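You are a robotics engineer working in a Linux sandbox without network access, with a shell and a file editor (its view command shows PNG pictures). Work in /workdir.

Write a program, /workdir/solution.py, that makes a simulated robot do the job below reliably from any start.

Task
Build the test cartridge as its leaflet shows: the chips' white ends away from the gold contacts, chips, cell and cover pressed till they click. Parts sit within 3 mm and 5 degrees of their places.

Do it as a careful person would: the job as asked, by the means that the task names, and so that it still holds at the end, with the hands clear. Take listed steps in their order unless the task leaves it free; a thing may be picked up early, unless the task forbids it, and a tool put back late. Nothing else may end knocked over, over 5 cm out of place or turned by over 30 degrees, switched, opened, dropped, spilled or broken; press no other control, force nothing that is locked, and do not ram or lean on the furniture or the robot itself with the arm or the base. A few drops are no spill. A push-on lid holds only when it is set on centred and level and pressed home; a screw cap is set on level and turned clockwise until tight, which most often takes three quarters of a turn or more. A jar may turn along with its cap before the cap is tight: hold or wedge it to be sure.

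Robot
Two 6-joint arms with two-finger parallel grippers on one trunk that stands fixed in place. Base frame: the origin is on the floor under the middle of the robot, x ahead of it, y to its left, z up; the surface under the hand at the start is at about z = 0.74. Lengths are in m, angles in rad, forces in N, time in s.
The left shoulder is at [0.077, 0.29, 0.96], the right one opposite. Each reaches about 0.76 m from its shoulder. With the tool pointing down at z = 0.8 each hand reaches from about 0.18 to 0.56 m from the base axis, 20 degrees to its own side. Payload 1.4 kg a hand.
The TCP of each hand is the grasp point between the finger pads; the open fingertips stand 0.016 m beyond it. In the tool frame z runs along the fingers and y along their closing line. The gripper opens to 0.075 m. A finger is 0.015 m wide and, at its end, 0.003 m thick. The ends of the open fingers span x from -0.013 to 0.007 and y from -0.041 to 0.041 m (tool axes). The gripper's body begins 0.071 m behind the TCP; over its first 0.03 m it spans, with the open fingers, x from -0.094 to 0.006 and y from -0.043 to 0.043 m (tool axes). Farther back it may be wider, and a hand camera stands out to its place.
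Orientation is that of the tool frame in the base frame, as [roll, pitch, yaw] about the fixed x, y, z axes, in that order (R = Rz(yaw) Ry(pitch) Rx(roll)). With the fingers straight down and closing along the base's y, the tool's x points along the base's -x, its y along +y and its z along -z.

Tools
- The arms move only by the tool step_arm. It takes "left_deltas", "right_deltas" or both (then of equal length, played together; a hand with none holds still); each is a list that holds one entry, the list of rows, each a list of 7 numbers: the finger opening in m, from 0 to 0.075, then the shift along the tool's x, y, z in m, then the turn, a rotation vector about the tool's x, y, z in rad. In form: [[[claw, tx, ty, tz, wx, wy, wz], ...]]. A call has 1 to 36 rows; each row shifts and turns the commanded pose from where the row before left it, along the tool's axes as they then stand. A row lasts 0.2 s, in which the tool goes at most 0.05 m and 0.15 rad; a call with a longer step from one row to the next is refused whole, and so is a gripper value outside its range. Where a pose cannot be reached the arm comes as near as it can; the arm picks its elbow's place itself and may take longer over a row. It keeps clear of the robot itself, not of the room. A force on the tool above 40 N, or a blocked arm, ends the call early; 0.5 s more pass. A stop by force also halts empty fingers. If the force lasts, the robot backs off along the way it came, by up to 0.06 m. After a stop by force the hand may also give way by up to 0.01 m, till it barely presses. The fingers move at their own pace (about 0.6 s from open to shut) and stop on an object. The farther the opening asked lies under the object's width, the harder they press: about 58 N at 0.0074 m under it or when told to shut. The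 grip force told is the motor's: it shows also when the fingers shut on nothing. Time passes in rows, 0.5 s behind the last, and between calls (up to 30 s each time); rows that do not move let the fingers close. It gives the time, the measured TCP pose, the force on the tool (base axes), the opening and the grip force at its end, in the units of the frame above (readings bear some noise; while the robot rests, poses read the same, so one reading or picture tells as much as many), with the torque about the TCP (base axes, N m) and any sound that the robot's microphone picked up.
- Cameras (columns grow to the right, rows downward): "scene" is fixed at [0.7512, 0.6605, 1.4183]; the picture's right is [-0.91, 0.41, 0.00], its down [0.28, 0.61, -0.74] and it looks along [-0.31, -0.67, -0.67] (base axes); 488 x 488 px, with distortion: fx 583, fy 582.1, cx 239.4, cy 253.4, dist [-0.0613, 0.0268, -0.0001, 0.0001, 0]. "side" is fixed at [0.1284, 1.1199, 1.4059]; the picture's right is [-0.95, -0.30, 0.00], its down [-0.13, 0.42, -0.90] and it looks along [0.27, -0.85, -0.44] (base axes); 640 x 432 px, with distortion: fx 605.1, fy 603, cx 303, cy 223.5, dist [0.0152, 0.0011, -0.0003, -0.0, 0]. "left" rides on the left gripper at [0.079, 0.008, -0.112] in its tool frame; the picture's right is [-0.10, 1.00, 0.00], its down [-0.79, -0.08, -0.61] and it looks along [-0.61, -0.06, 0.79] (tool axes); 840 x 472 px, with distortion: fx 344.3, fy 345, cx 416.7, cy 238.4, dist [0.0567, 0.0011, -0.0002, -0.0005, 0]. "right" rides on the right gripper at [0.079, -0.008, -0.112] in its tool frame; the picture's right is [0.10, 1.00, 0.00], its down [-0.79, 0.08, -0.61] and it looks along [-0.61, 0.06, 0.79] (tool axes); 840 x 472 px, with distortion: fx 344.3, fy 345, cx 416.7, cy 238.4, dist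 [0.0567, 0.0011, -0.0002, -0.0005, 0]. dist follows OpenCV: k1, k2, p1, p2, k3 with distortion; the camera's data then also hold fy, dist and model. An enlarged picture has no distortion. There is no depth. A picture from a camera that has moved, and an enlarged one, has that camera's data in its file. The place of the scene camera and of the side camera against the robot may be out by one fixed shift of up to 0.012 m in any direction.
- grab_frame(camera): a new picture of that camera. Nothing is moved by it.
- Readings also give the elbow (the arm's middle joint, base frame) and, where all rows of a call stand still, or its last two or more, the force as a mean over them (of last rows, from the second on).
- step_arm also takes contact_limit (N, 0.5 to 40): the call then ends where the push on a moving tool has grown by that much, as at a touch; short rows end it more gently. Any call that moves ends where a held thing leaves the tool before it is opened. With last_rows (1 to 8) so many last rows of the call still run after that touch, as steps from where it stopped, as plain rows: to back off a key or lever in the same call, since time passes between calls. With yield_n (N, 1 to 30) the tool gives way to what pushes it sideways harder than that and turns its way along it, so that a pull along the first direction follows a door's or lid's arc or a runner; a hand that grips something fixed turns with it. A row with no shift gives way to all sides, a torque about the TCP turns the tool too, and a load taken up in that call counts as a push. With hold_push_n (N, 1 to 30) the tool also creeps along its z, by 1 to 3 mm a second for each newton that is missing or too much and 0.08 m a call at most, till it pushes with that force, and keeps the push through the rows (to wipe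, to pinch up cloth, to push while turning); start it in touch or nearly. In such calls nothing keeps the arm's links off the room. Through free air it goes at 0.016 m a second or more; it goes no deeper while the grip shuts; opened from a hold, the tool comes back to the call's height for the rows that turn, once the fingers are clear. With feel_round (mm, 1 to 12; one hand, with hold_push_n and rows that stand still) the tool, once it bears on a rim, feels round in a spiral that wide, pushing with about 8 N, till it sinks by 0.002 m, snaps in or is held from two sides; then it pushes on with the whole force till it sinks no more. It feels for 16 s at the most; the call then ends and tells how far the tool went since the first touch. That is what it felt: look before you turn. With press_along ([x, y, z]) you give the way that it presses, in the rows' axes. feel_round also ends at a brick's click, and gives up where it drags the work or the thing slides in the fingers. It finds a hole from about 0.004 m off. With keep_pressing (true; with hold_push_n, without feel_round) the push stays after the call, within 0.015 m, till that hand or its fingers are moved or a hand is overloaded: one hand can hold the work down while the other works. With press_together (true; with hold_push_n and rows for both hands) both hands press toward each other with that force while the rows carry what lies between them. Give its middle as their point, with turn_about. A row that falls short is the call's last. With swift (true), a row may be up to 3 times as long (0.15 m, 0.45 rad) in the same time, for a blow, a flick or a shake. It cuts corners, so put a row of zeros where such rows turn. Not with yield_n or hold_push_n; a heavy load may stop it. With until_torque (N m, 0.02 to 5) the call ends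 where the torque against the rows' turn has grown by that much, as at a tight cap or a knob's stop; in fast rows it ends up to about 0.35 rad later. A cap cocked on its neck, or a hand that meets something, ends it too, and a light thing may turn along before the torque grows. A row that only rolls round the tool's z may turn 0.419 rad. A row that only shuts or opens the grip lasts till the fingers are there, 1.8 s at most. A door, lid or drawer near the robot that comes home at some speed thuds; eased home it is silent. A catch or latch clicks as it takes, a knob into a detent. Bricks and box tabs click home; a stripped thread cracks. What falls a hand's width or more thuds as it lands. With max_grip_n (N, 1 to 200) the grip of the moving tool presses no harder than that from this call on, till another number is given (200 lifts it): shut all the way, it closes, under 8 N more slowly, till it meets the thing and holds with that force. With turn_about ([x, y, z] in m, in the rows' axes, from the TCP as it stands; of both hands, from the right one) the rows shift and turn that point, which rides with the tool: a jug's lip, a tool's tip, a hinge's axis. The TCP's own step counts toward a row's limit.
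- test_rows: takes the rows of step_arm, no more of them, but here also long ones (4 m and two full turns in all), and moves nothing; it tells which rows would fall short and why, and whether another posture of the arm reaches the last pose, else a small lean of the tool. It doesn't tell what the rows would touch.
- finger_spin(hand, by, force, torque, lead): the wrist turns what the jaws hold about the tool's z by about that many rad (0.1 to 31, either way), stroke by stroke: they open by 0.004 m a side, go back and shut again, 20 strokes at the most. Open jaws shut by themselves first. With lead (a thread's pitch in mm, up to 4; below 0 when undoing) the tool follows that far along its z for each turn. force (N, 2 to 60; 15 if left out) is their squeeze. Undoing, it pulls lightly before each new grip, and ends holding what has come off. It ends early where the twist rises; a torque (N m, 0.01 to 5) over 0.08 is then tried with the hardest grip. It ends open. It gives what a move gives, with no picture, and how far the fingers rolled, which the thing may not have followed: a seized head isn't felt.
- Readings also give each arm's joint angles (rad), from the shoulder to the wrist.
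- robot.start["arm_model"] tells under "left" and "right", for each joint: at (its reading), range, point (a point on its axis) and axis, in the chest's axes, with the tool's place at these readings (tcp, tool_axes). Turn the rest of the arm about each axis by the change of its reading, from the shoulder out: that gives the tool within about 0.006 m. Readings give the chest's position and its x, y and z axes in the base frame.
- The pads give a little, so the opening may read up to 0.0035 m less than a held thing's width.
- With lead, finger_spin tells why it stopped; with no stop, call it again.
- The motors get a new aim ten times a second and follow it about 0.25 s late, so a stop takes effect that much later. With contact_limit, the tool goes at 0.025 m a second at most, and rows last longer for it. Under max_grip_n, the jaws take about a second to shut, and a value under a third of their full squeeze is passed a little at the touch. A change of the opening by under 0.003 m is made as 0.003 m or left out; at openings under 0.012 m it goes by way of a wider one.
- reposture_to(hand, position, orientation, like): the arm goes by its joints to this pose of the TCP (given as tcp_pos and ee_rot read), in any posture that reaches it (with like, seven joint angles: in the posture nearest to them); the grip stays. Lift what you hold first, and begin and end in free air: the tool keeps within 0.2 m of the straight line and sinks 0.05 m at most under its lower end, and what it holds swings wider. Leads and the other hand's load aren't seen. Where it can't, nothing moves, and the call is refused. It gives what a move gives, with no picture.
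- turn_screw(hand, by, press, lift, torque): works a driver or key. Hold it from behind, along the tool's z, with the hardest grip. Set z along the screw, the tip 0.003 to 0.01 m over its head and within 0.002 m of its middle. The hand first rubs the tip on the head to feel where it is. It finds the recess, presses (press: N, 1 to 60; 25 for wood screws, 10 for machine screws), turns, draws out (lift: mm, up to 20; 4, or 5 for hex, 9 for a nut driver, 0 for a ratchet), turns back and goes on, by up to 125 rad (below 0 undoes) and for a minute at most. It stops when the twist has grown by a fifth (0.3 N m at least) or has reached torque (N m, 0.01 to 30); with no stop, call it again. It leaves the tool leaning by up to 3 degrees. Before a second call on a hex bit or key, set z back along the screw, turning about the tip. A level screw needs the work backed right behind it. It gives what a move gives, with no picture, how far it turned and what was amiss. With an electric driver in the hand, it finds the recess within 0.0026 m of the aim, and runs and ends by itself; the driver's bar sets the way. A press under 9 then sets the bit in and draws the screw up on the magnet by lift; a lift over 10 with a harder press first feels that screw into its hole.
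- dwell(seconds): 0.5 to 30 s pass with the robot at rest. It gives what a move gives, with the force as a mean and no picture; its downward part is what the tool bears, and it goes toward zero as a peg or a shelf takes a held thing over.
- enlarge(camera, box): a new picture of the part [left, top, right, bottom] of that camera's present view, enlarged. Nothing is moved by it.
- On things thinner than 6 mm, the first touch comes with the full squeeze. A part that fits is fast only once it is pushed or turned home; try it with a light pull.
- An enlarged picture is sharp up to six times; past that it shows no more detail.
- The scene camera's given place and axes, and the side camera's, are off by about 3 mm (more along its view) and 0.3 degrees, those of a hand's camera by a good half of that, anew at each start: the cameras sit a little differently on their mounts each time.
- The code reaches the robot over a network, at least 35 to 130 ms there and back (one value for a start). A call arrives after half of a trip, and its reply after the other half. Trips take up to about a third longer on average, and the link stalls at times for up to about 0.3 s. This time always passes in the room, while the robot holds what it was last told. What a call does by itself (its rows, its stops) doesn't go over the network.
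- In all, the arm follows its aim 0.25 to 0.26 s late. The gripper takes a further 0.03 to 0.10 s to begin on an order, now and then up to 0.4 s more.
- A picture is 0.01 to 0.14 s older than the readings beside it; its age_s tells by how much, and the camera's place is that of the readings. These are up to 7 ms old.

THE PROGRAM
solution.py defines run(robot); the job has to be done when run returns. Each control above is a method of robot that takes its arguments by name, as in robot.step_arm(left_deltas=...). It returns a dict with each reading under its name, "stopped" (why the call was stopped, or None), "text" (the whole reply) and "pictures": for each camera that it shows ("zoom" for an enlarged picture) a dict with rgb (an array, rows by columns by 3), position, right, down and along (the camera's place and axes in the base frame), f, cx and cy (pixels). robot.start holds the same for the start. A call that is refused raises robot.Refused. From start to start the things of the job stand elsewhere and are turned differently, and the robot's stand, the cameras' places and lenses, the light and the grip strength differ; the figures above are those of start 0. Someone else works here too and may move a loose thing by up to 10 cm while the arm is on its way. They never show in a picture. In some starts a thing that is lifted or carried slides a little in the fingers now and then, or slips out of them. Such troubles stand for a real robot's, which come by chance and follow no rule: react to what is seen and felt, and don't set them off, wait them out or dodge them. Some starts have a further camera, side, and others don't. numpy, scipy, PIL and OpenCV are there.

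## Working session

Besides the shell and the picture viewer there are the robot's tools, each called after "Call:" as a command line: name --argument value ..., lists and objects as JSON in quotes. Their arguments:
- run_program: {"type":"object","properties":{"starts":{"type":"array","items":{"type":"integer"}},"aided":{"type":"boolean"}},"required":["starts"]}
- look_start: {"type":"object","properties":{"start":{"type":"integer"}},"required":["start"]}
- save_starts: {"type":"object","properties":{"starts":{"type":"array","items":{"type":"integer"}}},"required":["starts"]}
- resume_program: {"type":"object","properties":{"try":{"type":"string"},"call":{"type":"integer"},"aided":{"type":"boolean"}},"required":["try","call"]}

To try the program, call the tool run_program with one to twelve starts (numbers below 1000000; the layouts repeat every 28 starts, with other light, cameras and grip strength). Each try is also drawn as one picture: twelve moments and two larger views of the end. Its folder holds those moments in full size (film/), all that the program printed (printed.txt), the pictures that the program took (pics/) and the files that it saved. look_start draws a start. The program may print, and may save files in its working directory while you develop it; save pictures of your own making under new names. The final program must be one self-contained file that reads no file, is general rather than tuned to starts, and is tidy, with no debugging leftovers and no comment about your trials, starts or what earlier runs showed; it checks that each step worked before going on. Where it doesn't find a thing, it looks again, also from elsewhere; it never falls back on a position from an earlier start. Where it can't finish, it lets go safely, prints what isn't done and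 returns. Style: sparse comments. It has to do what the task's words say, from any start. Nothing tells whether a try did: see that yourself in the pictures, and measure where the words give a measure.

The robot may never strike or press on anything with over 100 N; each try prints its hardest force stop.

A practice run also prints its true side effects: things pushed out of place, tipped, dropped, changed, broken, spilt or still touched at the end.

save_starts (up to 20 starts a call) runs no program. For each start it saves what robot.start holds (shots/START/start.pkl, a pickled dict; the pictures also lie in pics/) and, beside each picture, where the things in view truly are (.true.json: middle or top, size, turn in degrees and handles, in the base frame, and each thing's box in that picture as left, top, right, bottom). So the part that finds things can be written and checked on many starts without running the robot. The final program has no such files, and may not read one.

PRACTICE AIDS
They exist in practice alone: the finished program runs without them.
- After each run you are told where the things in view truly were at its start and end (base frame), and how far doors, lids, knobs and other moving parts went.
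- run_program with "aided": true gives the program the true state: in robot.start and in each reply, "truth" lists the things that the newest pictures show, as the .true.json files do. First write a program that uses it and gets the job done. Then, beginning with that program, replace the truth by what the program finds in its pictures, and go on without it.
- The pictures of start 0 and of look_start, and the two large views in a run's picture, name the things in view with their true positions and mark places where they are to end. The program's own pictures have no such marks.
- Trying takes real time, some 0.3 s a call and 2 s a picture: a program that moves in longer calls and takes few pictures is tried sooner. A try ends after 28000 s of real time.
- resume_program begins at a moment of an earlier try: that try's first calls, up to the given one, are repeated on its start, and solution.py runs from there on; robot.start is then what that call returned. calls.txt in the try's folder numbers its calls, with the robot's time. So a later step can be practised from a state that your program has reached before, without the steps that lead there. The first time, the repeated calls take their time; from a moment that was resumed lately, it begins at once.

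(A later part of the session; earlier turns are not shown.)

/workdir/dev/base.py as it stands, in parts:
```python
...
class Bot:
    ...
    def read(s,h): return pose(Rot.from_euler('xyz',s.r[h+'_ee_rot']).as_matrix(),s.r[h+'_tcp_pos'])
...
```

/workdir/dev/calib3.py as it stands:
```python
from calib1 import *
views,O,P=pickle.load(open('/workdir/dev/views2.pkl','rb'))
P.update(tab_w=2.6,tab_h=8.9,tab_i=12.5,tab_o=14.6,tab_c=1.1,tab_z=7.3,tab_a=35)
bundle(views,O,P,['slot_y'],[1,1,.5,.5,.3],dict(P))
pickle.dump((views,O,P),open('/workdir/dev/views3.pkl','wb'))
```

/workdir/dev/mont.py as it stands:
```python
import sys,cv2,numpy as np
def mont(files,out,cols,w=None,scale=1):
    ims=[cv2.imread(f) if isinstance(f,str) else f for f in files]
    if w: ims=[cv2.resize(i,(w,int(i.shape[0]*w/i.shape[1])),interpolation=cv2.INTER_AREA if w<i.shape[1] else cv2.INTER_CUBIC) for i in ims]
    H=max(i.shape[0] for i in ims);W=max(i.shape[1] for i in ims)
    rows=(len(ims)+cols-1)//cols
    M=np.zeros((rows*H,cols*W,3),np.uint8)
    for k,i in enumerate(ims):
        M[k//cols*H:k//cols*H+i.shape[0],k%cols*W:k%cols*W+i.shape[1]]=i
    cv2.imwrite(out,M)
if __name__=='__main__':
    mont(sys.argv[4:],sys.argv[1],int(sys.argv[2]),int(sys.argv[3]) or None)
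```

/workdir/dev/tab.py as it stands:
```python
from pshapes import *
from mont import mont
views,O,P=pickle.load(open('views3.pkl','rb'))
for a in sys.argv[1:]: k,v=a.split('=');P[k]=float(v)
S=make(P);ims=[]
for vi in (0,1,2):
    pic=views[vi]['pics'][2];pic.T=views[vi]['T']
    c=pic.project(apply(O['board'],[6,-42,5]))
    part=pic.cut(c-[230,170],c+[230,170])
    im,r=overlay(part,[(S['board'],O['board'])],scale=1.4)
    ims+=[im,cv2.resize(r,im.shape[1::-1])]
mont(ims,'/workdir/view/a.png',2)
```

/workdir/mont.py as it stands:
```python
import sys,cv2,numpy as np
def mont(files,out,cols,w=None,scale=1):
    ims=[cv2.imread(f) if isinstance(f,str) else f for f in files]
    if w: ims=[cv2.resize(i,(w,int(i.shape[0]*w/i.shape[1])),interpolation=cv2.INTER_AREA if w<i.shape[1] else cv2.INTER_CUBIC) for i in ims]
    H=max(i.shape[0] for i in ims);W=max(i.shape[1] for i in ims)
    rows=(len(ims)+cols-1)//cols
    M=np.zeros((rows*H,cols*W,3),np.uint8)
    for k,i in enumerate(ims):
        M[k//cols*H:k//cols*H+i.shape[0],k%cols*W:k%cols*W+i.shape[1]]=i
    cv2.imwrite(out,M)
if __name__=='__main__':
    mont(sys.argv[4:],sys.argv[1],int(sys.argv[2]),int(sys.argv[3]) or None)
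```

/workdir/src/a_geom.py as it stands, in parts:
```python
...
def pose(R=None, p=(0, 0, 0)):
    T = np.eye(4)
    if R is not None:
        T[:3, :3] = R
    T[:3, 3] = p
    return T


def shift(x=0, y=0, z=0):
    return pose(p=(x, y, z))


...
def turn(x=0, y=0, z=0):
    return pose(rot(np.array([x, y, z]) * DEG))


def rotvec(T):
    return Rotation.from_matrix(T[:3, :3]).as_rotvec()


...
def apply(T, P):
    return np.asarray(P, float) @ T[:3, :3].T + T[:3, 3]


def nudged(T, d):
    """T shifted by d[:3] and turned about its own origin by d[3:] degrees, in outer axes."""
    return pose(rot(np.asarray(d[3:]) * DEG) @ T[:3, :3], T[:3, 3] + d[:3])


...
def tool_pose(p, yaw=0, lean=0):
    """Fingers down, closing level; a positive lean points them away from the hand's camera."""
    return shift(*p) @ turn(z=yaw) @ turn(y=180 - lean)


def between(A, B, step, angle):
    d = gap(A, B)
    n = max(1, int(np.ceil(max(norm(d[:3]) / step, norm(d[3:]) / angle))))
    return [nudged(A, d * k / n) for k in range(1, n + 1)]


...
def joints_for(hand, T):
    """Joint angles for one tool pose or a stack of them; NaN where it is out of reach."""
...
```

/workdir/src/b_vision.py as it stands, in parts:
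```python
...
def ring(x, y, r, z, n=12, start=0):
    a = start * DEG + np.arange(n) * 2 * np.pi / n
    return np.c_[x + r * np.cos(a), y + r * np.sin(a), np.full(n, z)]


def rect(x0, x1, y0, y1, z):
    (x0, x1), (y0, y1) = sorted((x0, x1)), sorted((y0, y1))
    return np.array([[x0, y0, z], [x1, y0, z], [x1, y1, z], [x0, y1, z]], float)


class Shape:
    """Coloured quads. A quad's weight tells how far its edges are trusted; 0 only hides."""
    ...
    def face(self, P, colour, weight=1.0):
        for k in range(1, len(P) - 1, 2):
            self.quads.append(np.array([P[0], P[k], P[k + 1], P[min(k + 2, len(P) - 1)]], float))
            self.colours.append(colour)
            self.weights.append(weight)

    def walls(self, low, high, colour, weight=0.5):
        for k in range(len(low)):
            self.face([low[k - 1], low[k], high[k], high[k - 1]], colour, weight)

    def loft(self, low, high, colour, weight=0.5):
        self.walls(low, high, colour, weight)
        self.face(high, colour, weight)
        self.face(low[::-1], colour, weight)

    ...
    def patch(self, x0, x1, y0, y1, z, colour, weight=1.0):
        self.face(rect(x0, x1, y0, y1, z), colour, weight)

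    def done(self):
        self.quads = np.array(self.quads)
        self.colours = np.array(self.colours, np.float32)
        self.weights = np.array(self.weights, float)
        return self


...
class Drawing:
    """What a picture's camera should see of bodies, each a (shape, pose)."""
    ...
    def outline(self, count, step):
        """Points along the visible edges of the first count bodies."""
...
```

View /workdir/view/a.png

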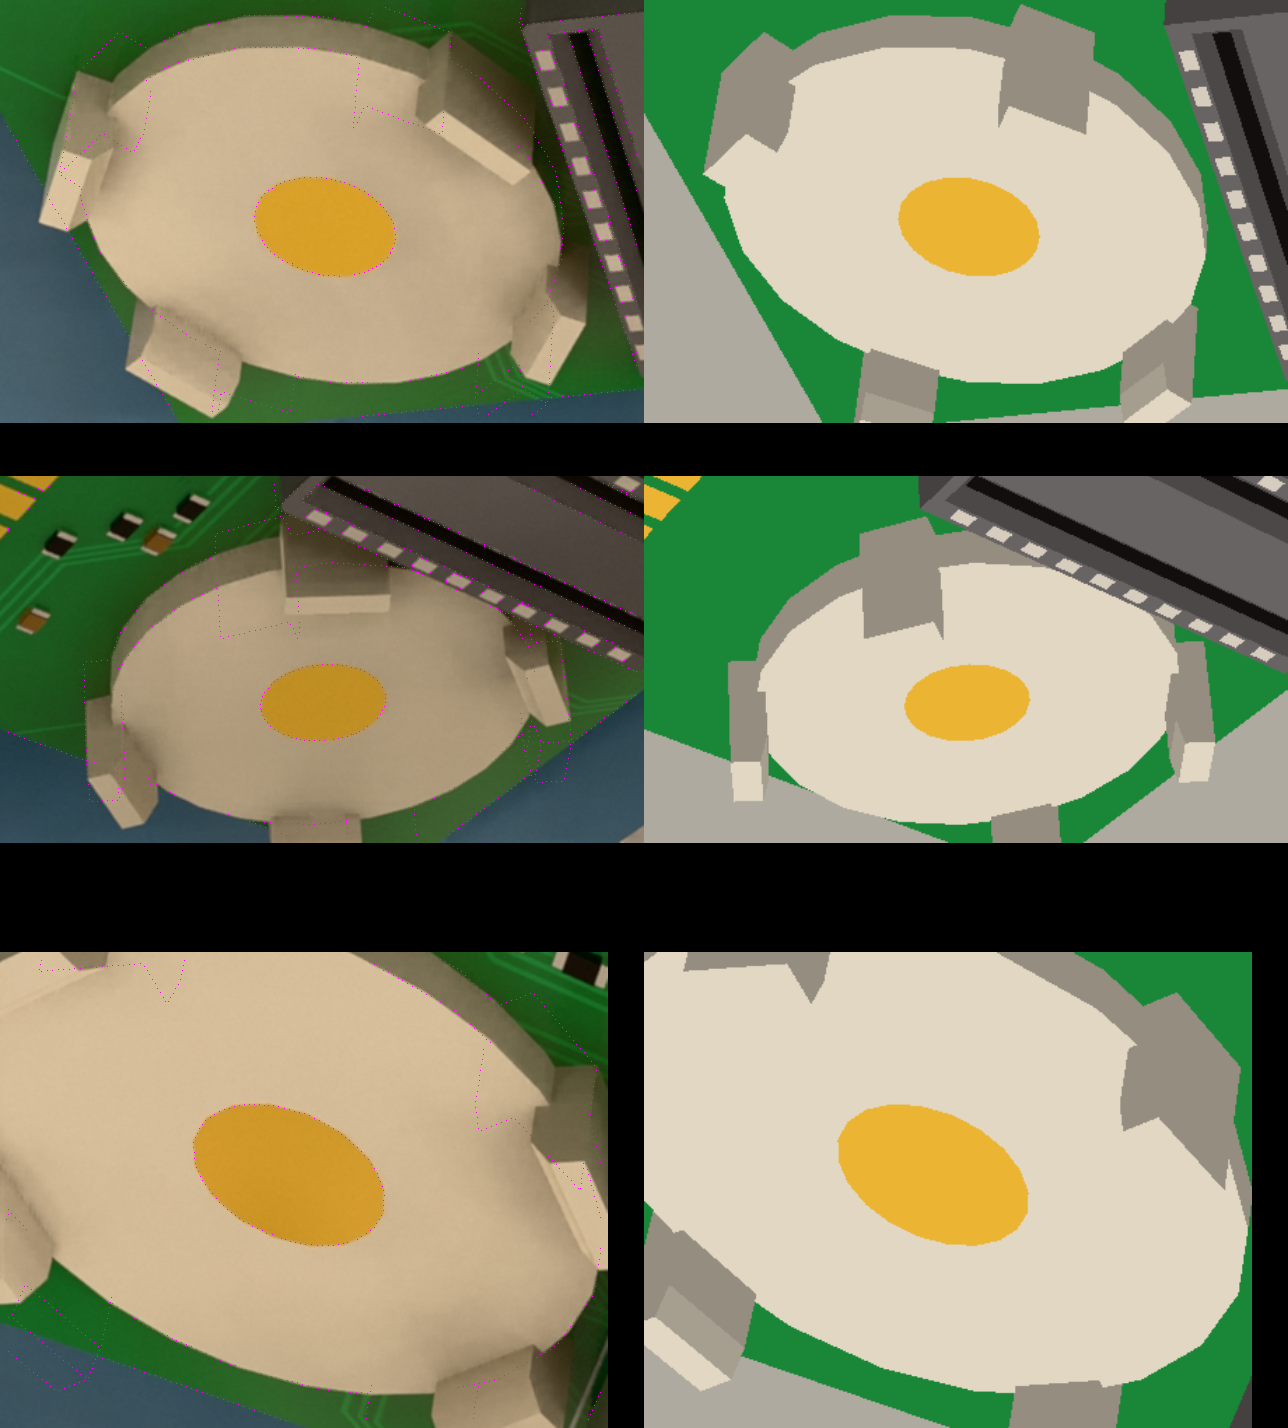

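```bash
cd /workdir/dev && sed -i 's/tab_a=35)/tab_a=55)/; s/\[1,1,.5,.5,.3\]/[1,.5,.5,.3]/' calib3.py && python calib3.py | grep -o 'tab_[a-z]*=[0-9.?]*'; sed -i 's/for vi in (0,1,2)/for vi in (0,1)/' tab.py; rm -f ../view/a.png; python tab.py
```

```text
tab_i=12.46
tab_o=15.05
tab_w=3.05
tab_h=7.69
tab_c=1.01
tab_z=6.14
tab_a=54.97
```

View /workdir/view/a.png

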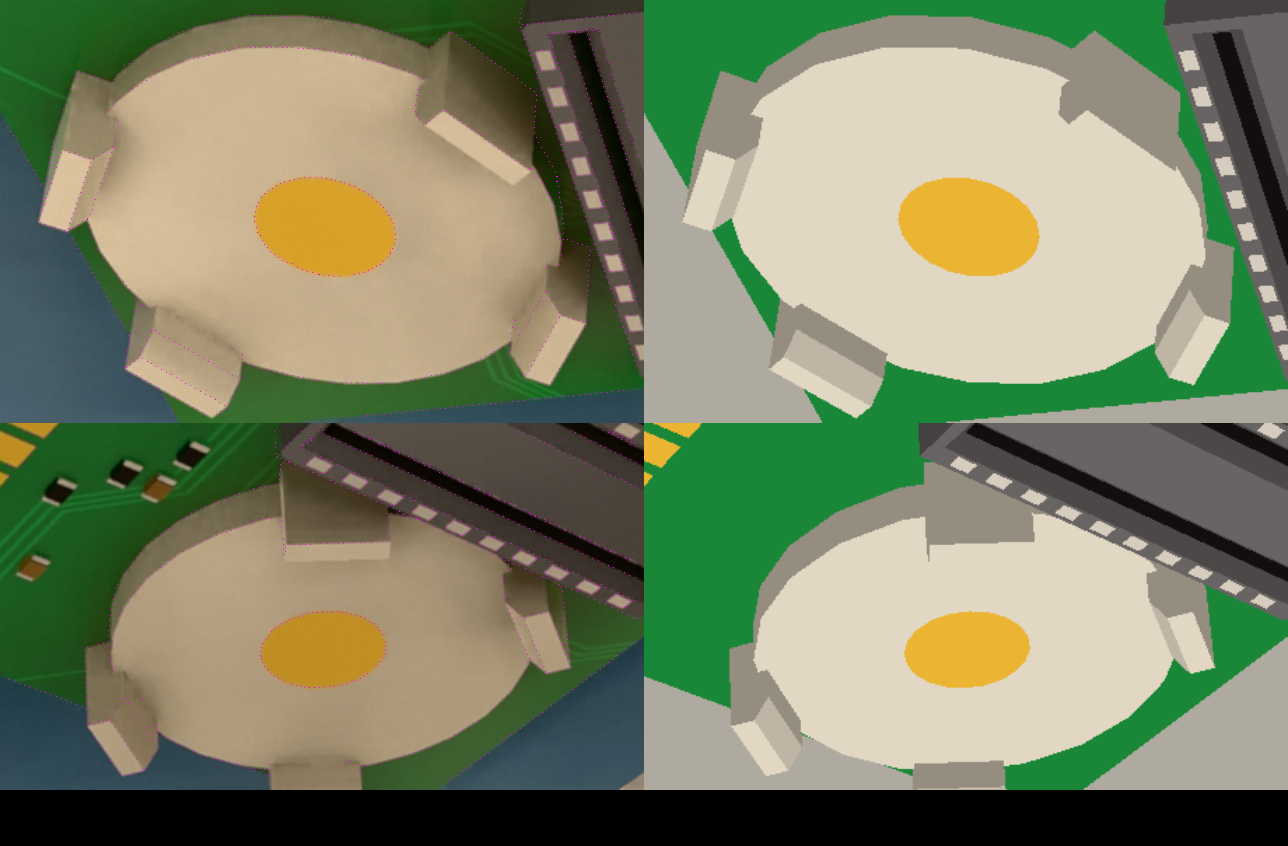

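```bash
cd /workdir && cat > src/c_parts.py <<'E'
# ---------------------------------------------------------------- the kit and its parts
# A part's origin is the middle of its underside. Built in, its x points away from the contacts.

BLACK, WHITE, GREY, TIN = (28, 22, 20), (240, 235, 225), (150, 145, 140), (190, 185, 170)
MAT, WOOD, PINK, GREEN = (85, 130, 165), (215, 160, 85), (225, 120, 130), (25, 135, 55)
GOLD, CREAM, SLATE = (235, 180, 50), (225, 215, 195), (105, 100, 100)
LABELS = {"program chip": (215, 30, 15), "picture chip": (235, 190, 25),
          "memory chip": (20, 80, 200)}
SIDES = (-1, 1)
QUADRANTS = list(itertools.product(SIDES, SIDES))
TABLE = -11
FOAMS = [(-44.8, 124.8 + 54.9 * k, 18.7, 11.1) for k in range(3)] + [(-45, -125, 13.7, 7.3)]
SOCKETS = [(45 - 23 * k, 19, 10.27, 7.62, 14) for k in range(3)] + [(-19.5, 13.9, 6.42, 3.81, 10)]
SHELL_AT = shift(-15, 0, 0)


def kit_shape():
    s = Shape()
    s.patch(-900, 900, -1500, 1500, TABLE, (200, 195, 185), 0.001)
    s.box(-100, 100, -280, 280, TABLE + 0.5, -1.3, (190, 145, 75), 0.3)
    s.box(-99.7, 99.7, -279.7, 279.7, -1.3, 0, MAT, 1)
    s.patch(-96.6, -85.4, -48.2, 48.2, 0.1, WHITE)
    for x, y, length, width in FOAMS:
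        s.box(x - length, x + length, y - width, y + width, 0, 12.1, PINK, 0.7)
    for (x, y, _, _), d in itertools.product(FOAMS[:3], SIDES):
        s.patch(x - 17.3, x + 17.3, y + d * 6.82, y + d * 8.42, 12.12, (50, 10, 12))
    s.loft(ring(-45, -195, 9.6, 0, 16), ring(-45, -195, 9.6, 10, 16), PINK)
    for a, b in QUADRANTS:
        s.box(a * 29.4 - 15, a * 36.4 - 15, b * 48.3, b * 62.35, 0, 2.44, WOOD, 0.7)
        s.box(a * 15.4 - 15, a * 36.4 - 15, b * 62.35, b * 69.4, 0, 2.44, WOOD, 0.7)
    for b in SIDES:
        s.box(28, 68, 185 + b * 25, 185 + b * 35, 0, 12, WOOD, 0.1)
    return s.done()


def shell_shape():
    s = Shape()
    s.box(-29, 29, -62, 62, 0, 2.76, GREY)
    rim = [rect(-x, x, -y, y, z) for x, y, z in (
        (26.4, 59.4, 2.76), (26.4, 59.4, 4.8), (25.7, 58.75, 7.15), (24.6, 57.6, 7.15),
        (24.6, 57.6, 2.76))]
    for low, high, weight in zip(rim, rim[1:], (0.3, 0.3, 0.5, 0.3)):
        s.walls(low, high, GREY, weight)
    for x, y in ((4, 33), (4, -10), (10, -42), (-19, 52), (-19, -52)):
        s.loft(ring(x, y, 4.2, 2.76), ring(x, y, 4.2, 7), GREY)
    for y in (-52, 52):
        s.walls(ring(-19, y, 2.23, 7), ring(-19, y, 2.23, 10.2), GREY)
        s.loft(ring(-19, y, 2.23, 10.2), ring(-19, y, 1.4, 13.2), GREY)
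    return s.done()


def board_shape():
    s, floor, top = Shape(), 1.67, 7.33
    s.box(-25, 25, -58, 58, 0, floor, GREEN, 0.7)
    for y in (-52, 52):
        s.face(ring(-19, y, 2.55, floor + 0.02, 16), (20, 45, 60), 0.5)
    for y in range(-42, 43, 3):
        s.patch(-24.9, -18, y - 1.08, y + 1.08, floor + 0.03, GOLD, 0.3)
    for y, length, width, row, pins in SOCKETS:
        m = length - 0.77
        s.walls(*(rect(4 - length, 4 + length, y - width, y + width, z) for z in (floor, top)), SLATE)
        s.patch(4 - m, 4 + m, y - row + 1.33, y + row - 1.33, top, SLATE, 0.5)
        for d in SIDES:
            c = y + d * row
            s.patch(4 + d * m, 4 + d * length, y - width, y + width, top, SLATE, 0.5)
            s.patch(4 - m, 4 + m, c + d * 1.33, y + d * width, top, SLATE, 0.5)
            neck, foot = (rect(4.84 - m, 3.16 + m, c - 0.49, c + 0.49, z)
                          for z in (top - 0.84, floor + 0.05))
            s.walls(rect(4 - m, 4 + m, c - 1.33, c + 1.33, top), neck, (85, 80, 80), 0.3)
            s.walls(neck, foot, BLACK)
            s.face(foot, BLACK)
            for x in 4 + (np.arange(pins) - (pins - 1) / 2) * 2.54:
                s.patch(x - 0.67, x + 0.67, c + d * 1.48, c + d * 2.32, top + 0.03, (215, 205, 190))
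    s.loft(ring(6, -42, 13.6, floor, 20), ring(6, -42, 13.6, 4.1, 20), CREAM)
    s.face(ring(6, -42, 4, 4.12, 20), GOLD)
    for angle in (55, 125, -55, -125):
        tab = [apply(shift(6, -42) @ turn(z=angle), rect(r, 15.05, -3.05, 3.05, z))
               for r, z in ((12.46, floor), (12.46, 6.14), (13.47, 7.69))]
        s.walls(tab[0], tab[1], CREAM, 0.3)
        s.loft(tab[1], tab[2], CREAM, 0.3)
    return s.done()


def chip_shape(label, length, width, row, pins):
    s = Shape()
    s.box(-length, length, -width, width, 5.6, 9.6, BLACK, 0.8)
    s.patch(length - 6.75, length - 0.6, 0.35 - width, width - 0.35, 9.98, WHITE)
    if label:
        s.patch(-17.45, 10.24, -6.82, 6.82, 9.98, label)
    for x, d in itertools.product((np.arange(pins) - (pins - 1) / 2) * 2.54, SIDES):
        s.box(x - 0.75, x + 0.75, d * (row - 0.6), d * (row + 0.3), 5.17, 7.73, TIN, 0.4)
        s.box(x - 0.33, x + 0.33, d * (row - 0.29), d * (row + 0.29), 0, 5.17, TIN, 0.15)
    return s.done()


def cell_shape():
    s = Shape()
    s.walls(ring(0, 0, 12.3, 0.1, 32), ring(0, 0, 12.3, 4.65, 32), (90, 115, 135), 0.05)
    s.face(ring(0, 0, 12.3, 4.65, 32), (205, 200, 190))
    s.face(ring(0, 0, 12.3, 0.1, 32)[::-1], (205, 200, 190))
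    s.patch(-4.55, 4.55, -0.84, 0.84, 5.03, (55, 48, 45))
    s.patch(-0.84, 0.84, -4.55, 4.55, 5.04, (55, 48, 45))
    return s.done()


def cover_shape():
    s = Shape()
    s.box(-29, 29, -62, 62, 10, 19.1, GREY, 0.7)
    s.box(27, 29, -62, 62, 0, 10, GREY, 0.3)
    for d in SIDES:
        s.box(-29, 27, d * 60, d * 62, 0, 10, GREY, 0.3)
        s.box(-29, -27, d * 48, d * 60, 0, 10, GREY, 0.3)
    s.patch(-16.9, -7, -48, 48, 19.66, BLACK)
    bars = [(20, 30, 200), (220, 25, 20), (220, 25, 200), (25, 200, 35), (25, 205, 205),
            (230, 220, 25), WHITE]
    for y, colour in zip(np.arange(7) * 96 / 7 - 48, bars):
        s.patch(-7, 23, y, y + 96 / 7, 19.66, colour)
    return s.done()


KIT, SHELL = kit_shape(), shell_shape()
E
cat > dev/lib.py <<'E'
import sys,os,pickle,json,glob,time
sys.path.insert(0,'/workdir/dev')
for f in sorted(glob.glob('/workdir/src/[a-y]_*.py')): exec(compile(open(f).read(),f,'exec'))
from mont import mont
np.set_printoptions(precision=2,suppress=True,linewidth=170)
def readpose(s,h): return pose(Rotation.from_euler('xyz',s[h+'_ee_rot']).as_matrix(),np.array(s[h+'_tcp_pos'])*1000)
def overlay(pic,bodies,count=None,scale=1):
    d=Drawing(pic,bodies);e=d.outline(count or len(bodies),4)
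    im=cv2.resize(pic.rgb[:,:,::-1],None,fx=scale,fy=scale).copy()
    for u,v in np.rint((e['uv']+.5)*scale-.5).astype(int): im[v,u]=(255,0,255)
    return im,np.clip(d.rgb[:,:,::-1],0,255).astype('u1')
def show(ims,cols=2,w=None): mont(ims,'/workdir/view/a.png',cols,w)
class Spy:
    "records every call and reply"
    def __init__(s,robot): s.robot=robot;s.start=robot.start;s.Refused=robot.Refused;s.log=[('start',{},robot.start)]
    def __getattr__(s,name):
        def call(**kw):
            r=getattr(s.robot,name)(**kw);s.log.append((name,kw,r));return r
        return call
    def note(s,tag,**kw): s.log.append(('note',dict(tag=tag,**kw),{}))
    def save(s): pickle.dump(s.log,open('log.pkl','wb'))
E
cat > solution.py <<'E'
import sys; sys.path.insert(0,'/workdir/dev')
from lib import *
def run(robot):
    R=Spy(robot);st={'r':robot.start};aim={h:readpose(robot.start,h) for h in HANDS};claw={h:75 for h in HANDS}
    def rows(h,Ts,**kw):
        out=[]
        for T in Ts:
            d=inv(aim[h])@T;out.append([claw[h]/1000,*map(float,d[:3,3]/1000),*map(float,rotvec(d))]);aim[h]=T
        st['r']=R.step_arm(**{h+'_deltas':[out]},**kw);return st['r']
    def move(h,T,still=1): return rows(h,between(aim[h],T,40,8)+[T]*still)
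    try:
        for h,s in HANDS.items():
            move(h,tool_pose((330,330*s,900),0,0))
            for w in (75,40,16,0):
                claw[h]=w;r=rows(h,[aim[h]]*4)
                R.note('fing',h=h,w=r[h+'_gripper_width'],read=readpose(r,h))
                R.enlarge(camera=h,box=[270,150,570,318] if w==75 else [320,170,520,282])
            claw[h]=75
        h='left';T=tool_pose((500,30,810),0,25)
        move(h,T);print(st['r']['text'])
        for ax in (1,0,2):
            for step in [.5]*5+[-.5]*8+[.5]*3:
                d=np.zeros(6);d[ax]=step;r=rows(h,[nudged(aim[h],d)])
                print(ax,step,r['time_s'],gap(T,aim[h])[:3],gap(T,readpose(r,h)),r[h+'_wrist_force'])
        r=R.dwell(seconds=2);print('dwell',gap(T,readpose(r,h)))
        for ax in (0,1,2):
          for sg in (1,-1):
            d=np.zeros(6);d[ax]=8*sg;rows(h,[nudged(T,d)]);r=rows(h,[T]);print('back',ax,sg,gap(T,readpose(r,h)),r[h+'_wrist_force'])
            R.note('back',h=h,read=readpose(r,h));R.enlarge(camera=h,box=[270,60,570,228])
    finally: R.save()
E
```

```text
(no output)
```

Call:
run_program --starts '[0]'

```text
start 0: the program ran to its end; ended at 73 s after 86 calls; force stops 0; side effects: none; picture: runs/008_start0/film.png
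truly, at the start (base frame, m): cartridge board middle [0.573, 0.205, 0.767], turned -90.0 degrees; program chip middle [0.508, 0.334, 0.745], turned 136.0 degrees; picture chip middle [0.398, -0.062, 0.745], turned -159.0 degrees; memory chip middle [0.401, 0.173, 0.745], turned 10.0 degrees; logic chip middle [0.48, -0.105, 0.763], turned -90.0 degrees; coin cell middle [0.48, -0.175, 0.763], turned -90.0 degrees; cartridge cover middle [0.591, -0.155, 0.761], turned -45.0 degrees; cartridge bottom shell middle [0.51, 0.02, 0.757], turned -90.0 degrees; cartridge kit board middle [0.525, 0.02, 0.751], turned -90.0 degrees
truly, at the end (base frame, m): cartridge board middle [0.573, 0.205, 0.767], turned -90.0 degrees; program chip middle [0.508, 0.334, 0.745], turned 136.0 degrees; picture chip middle [0.398, -0.062, 0.745], turned -159.0 degrees; memory chip middle [0.401, 0.173, 0.745], turned 10.0 degrees; logic chip middle [0.48, -0.105, 0.763], turned -90.0 degrees; coin cell middle [0.48, -0.175, 0.763], turned -90.0 degrees; cartridge cover middle [0.591, -0.155, 0.761], turned -45.0 degrees; cartridge bottom shell middle [0.51, 0.02, 0.757], turned -90.0 degrees; cartridge kit board middle [0.525, 0.02, 0.751], turned -90.0 degrees; cartridge leaflet middle [0.767, 0.081, 0.873], turned -89.0 degrees
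-0.5  -0.5   0.08  0.02  0.02] [-2.7, 1.1, -0.1]
0 -0.5 39.7 [1. 0. 0.] [ 1.5  -0.7  -0.3   0.08  0.02  0.02] [1.4, -1.2, -0.4]
0 -0.5 40.6 [0.5 0.  0. ] [ 0.   -0.4  -0.6   0.19  0.08 -0.  ] [3.4, -3.1, -0.5]
0 -0.5 41.4 [0. 0. 0.] [-1.1  -0.6  -1.    0.19  0.19 -0.12] [3.6, -3.2, -0.2]
0 -0.5 42.2 [-0.5  0.   0. ] [-1.1  -0.6  -1.    0.19  0.19 -0.12] [3.7, -2.3, -0.9]
0 -0.5 43.0 [-1.  0.  0.] [-2.   -0.1  -0.1   0.19  0.08 -0.12] [5.2, -4.2, -0.6]
0 -0.5 43.8 [-1.5  0.   0. ] [-2.   -0.4  -0.3   0.19  0.08 -0.12] [-0.4, 1.1, 0.0]
0 0.5 44.7 [-1.  0.  0.] [-2.   -0.5  -0.2   0.19  0.08 -0.12] [0.1, 0.9, -1.4]
0 0.5 45.5 [-0.5  0.   0. ] [-1.5  -0.1  -0.4   0.08  0.08 -0.05] [-1.4, 0.9, -1.1]
0 0.5 46.3 [0. 0. 0.] [ 0.2  -1.6   1.2  -0.03 -0.1  -0.11] [-6.3, 4.8, 0.5]
2 0.5 47.1 [0.  0.  0.5] [ 0.3  -1.2   1.3  -0.03 -0.21 -0.11] [0.3, 0.2, 0.2]
2 0.5 48.0 [0. 0. 1.] [-0.3  -0.4   0.6   0.08  0.02 -0.05] [2.3, -2.1, 0.1]
2 0.5 48.8 [0.  0.  1.5] [-0.4  -0.3   0.6   0.08  0.02 -0.05] [-3.0, 2.9, -1.8]
2 0.5 49.6 [0. 0. 2.] [-0.3  -0.3   0.8   0.08  0.02 -0.05] [1.7, 0.4, 0.1]
2 0.5 50.4 [0.  0.  2.5] [-0.9  -0.5   1.3   0.08  0.02 -0.05] [0.0, 0.2, -0.5]
2 -0.5 51.2 [0. 0. 2.] [ 0.3  -0.9   2.    0.02 -0.1  -0.02] [-1.5, 1.5, -0.3]
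2 -0.5 52.1 [0.  0.  1.5] [ 0.4  -0.9   2.1   0.02 -0.1  -0.02] [-1.4, 0.5, -0.8]
2 -0.5 52.9 [0. 0. 1.] [-0.9  -0.6   1.    0.08  0.02 -0.05] [1.8, -1.3, -0.9]
2 -0.5 53.7 [0.  0.  0.5] [-0.9  -0.5   1.    0.08  0.02 -0.05] [1.8, -0.4, 0.3]
2 -0.5 54.5 [0. 0. 0.] [-0.4  -0.2   0.5   0.08  0.02 -0.05] [-3.1, 1.7, 0.4]
2 -0.5 55.4 [ 0.   0.  -0.5] [-0.7  -0.5   0.    0.08  0.02 -0.05] [1.2, -0.5, -0.2]
2 -0.5 56.2 [ 0.  0. -1.] [-0.7  -0.5  -0.1   0.08  0.02 -0.05] [0.2, -0.2, 1.7]
2 -0.5 57.0 [ 0.   0.  -1.5] [-0.8  -0.4  -0.6   0.08  0.02 -0.05] [4.3, -3.1, -0.1]
2 0.5 57.8 [ 0.  0. -1.] [-0.3  -0.7  -0.3   0.03 -0.1  -0.08] [-2.9, 2.9, 0.7]
2 0.5 58.6 [ 0.   0.  -0.5] [-0.2  -1.2   0.1   0.03 -0.1  -0.08] [-1.7, 2.0, -0.9]
2 0.5 59.5 [0. 0. 0.] [ 0.2  -1.1   0.1   0.03 -0.1  -0.08] [-2.5, 1.9, 0.3]
dwell [ 0.3  -1.1   0.1   0.03 -0.21 -0.08]
back 0 1 [-0.3   0.9  -0.1   0.29  0.08  0.04] [8.6, -5.9, -1.3]
back 0 -1 [-0.2  -0.6   0.9   0.03 -0.32  0.11] [-6.3, 3.6, 0.7]
back 1 1 [-0.1  -0.3   1.2  -0.03 -0.32 -0.11] [-4.5, 4.1, 0.1]
back 1 -1 [-1.5  -0.9   0.    0.29  0.13  0.17] [4.8, -3.6, -0.2]
back 2 1 [ 0.   -1.3   1.1   0.08 -0.21  0.13] [-0.9, -0.3, 0.8]
back 2 -1 [-0.1  -0.9  -1.4   0.19 -0.21  0.18] [7.2, -5.1, -2.8]
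```

```bash
cd /workdir && head -60 runs/008_start0/printed.txt
```

```text
time_s: 20.0
left_tcp_pos: [0.5013, 0.0275, 0.8112]
left_ee_rot: [-3.141, 0.44, 3.138]
left_wrist_force: [-4.8, 4.1, 0.1]
left_ft_torque: [-0.02, 0.01, -0.06]
left_gripper_width: 0.0749
left_grip_force: 0.0
left_joint angles: [0.585, 0.89, 0.0, 1.23, 0.648, 1.806, 0.538]
left_elbow: [0.2481, 0.176, 1.1259]
right_tcp_pos: [0.3292, -0.3315, 0.9006]
right_ee_rot: [3.142, 0.002, 3.142]
right_wrist_force: [-0.1, -0.5, 0.3]
right_ft_torque: [-0.03, 0.0, -0.01]
right_gripper_width: 0.0
right_grip_force: 44.4
right_joint angles: [-0.099, 0.206, 0.0, 1.916, 1.016, 1.571, -0.099]
right_elbow: [0.134, -0.3069, 1.218]
left joints allow a turn about the tool's z of: [2.618, -1.396]
chest position: [0.0003, -0.0002, 0.9602]
chest axes: [[1.0, 0.0, 0.0], [0.0, 1.0, 0.0], [0.0, 0.0, 1.0]]
1 0.5 20.8 [0.  0.5 0. ] [-0.2  -1.1  -0.3   0.08  0.08 -0.17] [5.3, -2.9, -0.6]
1 0.5 21.6 [0. 1. 0.] [-0.8   0.3  -1.5   0.19  0.19 -0.12] [6.3, -4.0, -0.4]
1 0.5 22.5 [0.  1.5 0. ] [-0.7   0.4  -1.2   0.19  0.08 -0.12] [1.1, -1.6, -0.9]
1 0.5 23.3 [0. 2. 0.] [-1.1   0.7  -1.2   0.19  0.08 -0.  ] [2.7, -3.7, -1.1]
1 0.5 24.1 [0.  2.5 0. ] [-1.    1.9  -1.1   0.08  0.13  0.02] [3.3, -3.1, -0.3]
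1 -0.5 24.9 [0. 2. 0.] [-1.    1.9  -1.1   0.19  0.13  0.06] [3.6, -2.5, 0.4]
1 -0.5 25.8 [0.  1.5 0. ] [-1.    1.2  -0.4   0.08  0.02 -0.05] [-0.6, 0.6, -0.5]
1 -0.5 26.6 [0. 1. 0.] [-1.4   0.8  -0.5   0.08  0.02 -0.05] [2.0, -1.5, -0.3]
1 -0.5 27.4 [0.  0.5 0. ] [-0.3  -0.5   0.9  -0.02 -0.1  -0.1 ] [-2.3, 1.3, 0.7]
1 -0.5 28.2 [0. 0. 0.] [-0.3  -0.5   0.9  -0.02 -0.1  -0.1 ] [-2.0, 2.0, 1.0]
1 -0.5 29.1 [ 0.  -0.5  0. ] [-0.4  -1.9   1.2  -0.02 -0.21 -0.1 ] [-6.9, 5.5, 0.3]
1 -0.5 29.9 [ 0. -1.  0.] [-0.2  -1.8   1.5  -0.08 -0.21 -0.13] [-3.4, 2.7, 1.1]
1 -0.5 30.7 [ 0.  -1.5  0. ] [ 0.   -2.4   1.2  -0.08 -0.21 -0.24] [-2.5, 2.7, 0.0]
1 0.5 31.5 [ 0. -1.  0.] [ 0.   -1.1   0.   -0.03  0.02 -0.11] [1.1, -2.1, 0.6]
1 0.5 32.3 [ 0.  -0.5  0. ] [ 0.   -1.   -0.1  -0.03  0.02 -0.11] [1.1, -1.5, 0.0]
1 0.5 33.2 [0. 0. 0.] [-0.1  -1.   -0.1  -0.03  0.02 -0.11] [1.0, -1.0, 0.4]
0 0.5 34.0 [0.5 0.  0. ] [ 0.   -0.6  -0.2   0.08  0.02 -0.05] [1.6, -1.3, 0.7]
0 0.5 34.8 [1. 0. 0.] [ 0.8  -0.9   0.3  -0.03 -0.1   0.02] [-2.3, 2.0, -0.3]
0 0.5 35.6 [1.5 0.  0. ] [ 0.9  -0.9   0.3  -0.03 -0.1   0.02] [-2.6, 2.5, 1.0]
0 0.5 36.5 [2. 0. 0.] [ 0.9  -0.9   0.3  -0.03 -0.1   0.02] [-2.4, 0.9, 0.1]
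0 0.5 37.3 [2.5 0.  0. ] [ 2.4  -0.6  -0.1  -0.03 -0.1   0.08] [-7.7, 4.8, 0.0]
0 -0.5 38.1 [2. 0. 0.] [ 2.4  -0.8   0.2  -0.03 -0.1   0.08] [-3.5, 2.5, 0.2]
0 -0.5 38.9 [1.5 0.  0. ] [ 1.6  -0.5  -0.5   0.08  0.02  0.02] [-2.7, 1.1, -0.1]
0 -0.5 39.7 [1. 0. 0.] [ 1.5  -0.7  -0.3   0.08  0.02  0.02] [1.4, -1.2, -0.4]
0 -0.5 40.6 [0.5 0.  0. ] [ 0.   -0.4  -0.6   0.19  0.08 -0.  ] [3.4, -3.1, -0.5]
0 -0.5 41.4 [0. 0. 0.] [-1.1  -0.6  -1.    0.19  0.19 -0.12] [3.6, -3.2, -0.2]
0 -0.5 42.2 [-0.5  0.   0. ] [-1.1  -0.6  -1.    0.19  0.19 -0.12] [3.7, -2.3, -0.9]
0 -0.5 43.0 [-1.  0.  0.] [-2.   -0.1  -0.1   0.19  0.08 -0.12] [5.2, -4.2, -0.6]
0 -0.5 43.8 [-1.5  0.   0. ] [-2.   -0.4  -0.3   0.19  0.08 -0.12] [-0.4, 1.1, 0.0]
0 0.5 44.7 [-1.  0.  0.] [-2.   -0.5  -0.2   0.19  0.08 -0.12] [0.1, 0.9, -1.4]
0 0.5 45.5 [-0.5  0.   0. ] [-1.5  -0.1  -0.4   0.08  0.08 -0.05] [-1.4, 0.9, -1.1]
0 0.5 46.3 [0. 0. 0.] [ 0.2  -1.6   1.2  -0.03 -0.1  -0.11] [-6.3, 4.8, 0.5]
2 0.5 47.1 [0.  0.  0.5] [ 0.3  -1.2   1.3  -0.03 -0.21 -0.11] [0.3, 0.2, 0.2]
2 0.5 48.0 [0. 0. 1.] [-0.3  -0.4   0.6   0.08  0.02 -0.05] [2.3, -2.1, 0.1]
2 0.5 48.8 [0.  0.  1.5] [-0.4  -0.3   0.6   0.08  0.02 -0.05] [-3.0, 2.9, -1.8]
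2 0.5 49.6 [0. 0. 2.] [-0.3  -0.3   0.8   0.08  0.02 -0.05] [1.7, 0.4, 0.1]
2 0.5 50.4 [0.  0.  2.5] [-0.9  -0.5   1.3   0.08  0.02 -0.05] [0.0, 0.2, -0.5]
2 -0.5 51.2 [0. 0. 2.] [ 0.3  -0.9   2.    0.02 -0.1  -0.02] [-1.5, 1.5, -0.3]
2 -0.5 52.1 [0.  0.  1.5] [ 0.4  -0.9   2.1   0.02 -0.1  -0.02] [-1.4, 0.5, -0.8]
2 -0.5 52.9 [0. 0. 1.] [-0.9  -0.6   1.    0.08  0.02 -0.05] [1.8, -1.3, -0.9]
```

```bash
cd /workdir && cat > solution.py <<'E'
import sys; sys.path.insert(0,'/workdir/dev')
from lib import *
def run(robot):
    R=Spy(robot);st={'r':robot.start};aim={h:readpose(robot.start,h) for h in HANDS};claw={h:75 for h in HANDS}
    def rows(h,Ts,**kw):
        out=[]
        for T in Ts:
            d=inv(aim[h])@T;out.append([claw[h]/1000,*map(float,d[:3,3]/1000),*map(float,rotvec(d))]);aim[h]=T
        st['r']=R.step_arm(**{h+'_deltas':[out]},**kw);return st['r']
    def move(h,T,still=1): return rows(h,between(aim[h],T,40,8)+[T]*still)
    def say(tag):
        r=st['r'];print(f'{tag:12s}',r['time_s'],gap(aim[h],readpose(r,h)),(joints_for(h,readpose(r,h))-joints_for(h,aim[h]))*1e3,r[h+'_wrist_force'],r['stopped'] or '')
    try:
        for h,s in HANDS.items():
            move(h,tool_pose((330,330*s,900),0,0))
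            for w in (75,40,16,0):
                claw[h]=w;r=rows(h,[aim[h]]*4)
                R.note('fing',h=h,w=r[h+'_gripper_width'],read=readpose(r,h))
                R.enlarge(camera=h,box=[270,150,570,318] if w==75 else [320,170,520,282])
            claw[h]=75
        h='left';T=tool_pose((500,30,830),0,25)
        move(h,T);say('arrive')
        for k in range(6): rows(h,[T]);say('zero')
        for k in range(3): rows(h,[T]*8);say('zero8')
        for k in range(3): st['r']=R.dwell(seconds=1);say('dwell')
        U=shift(z=-6)@T
        for n,still in ((1,0),(1,3),(1,10),(6,0),(20,0),(6,6)):
            for k in range(3):
                rows(h,[T]);
                rows(h,between(T,U,6.001/n,8)+[U]*still);say(f'down {n} {still}')
        for k in range(3):
            rows(h,[T]);rows(h,[U],contact_limit=15);say('contact')
        for k in range(4):
            rows(h,[T]);rows(h,[shift(*(a*np.array([.85,-.5,.8])))@U for a in (3,-2.5,2,-1.5,1,-.5,0)]);say('dither')
    finally: R.save()
E
```

```text
(no output)
```

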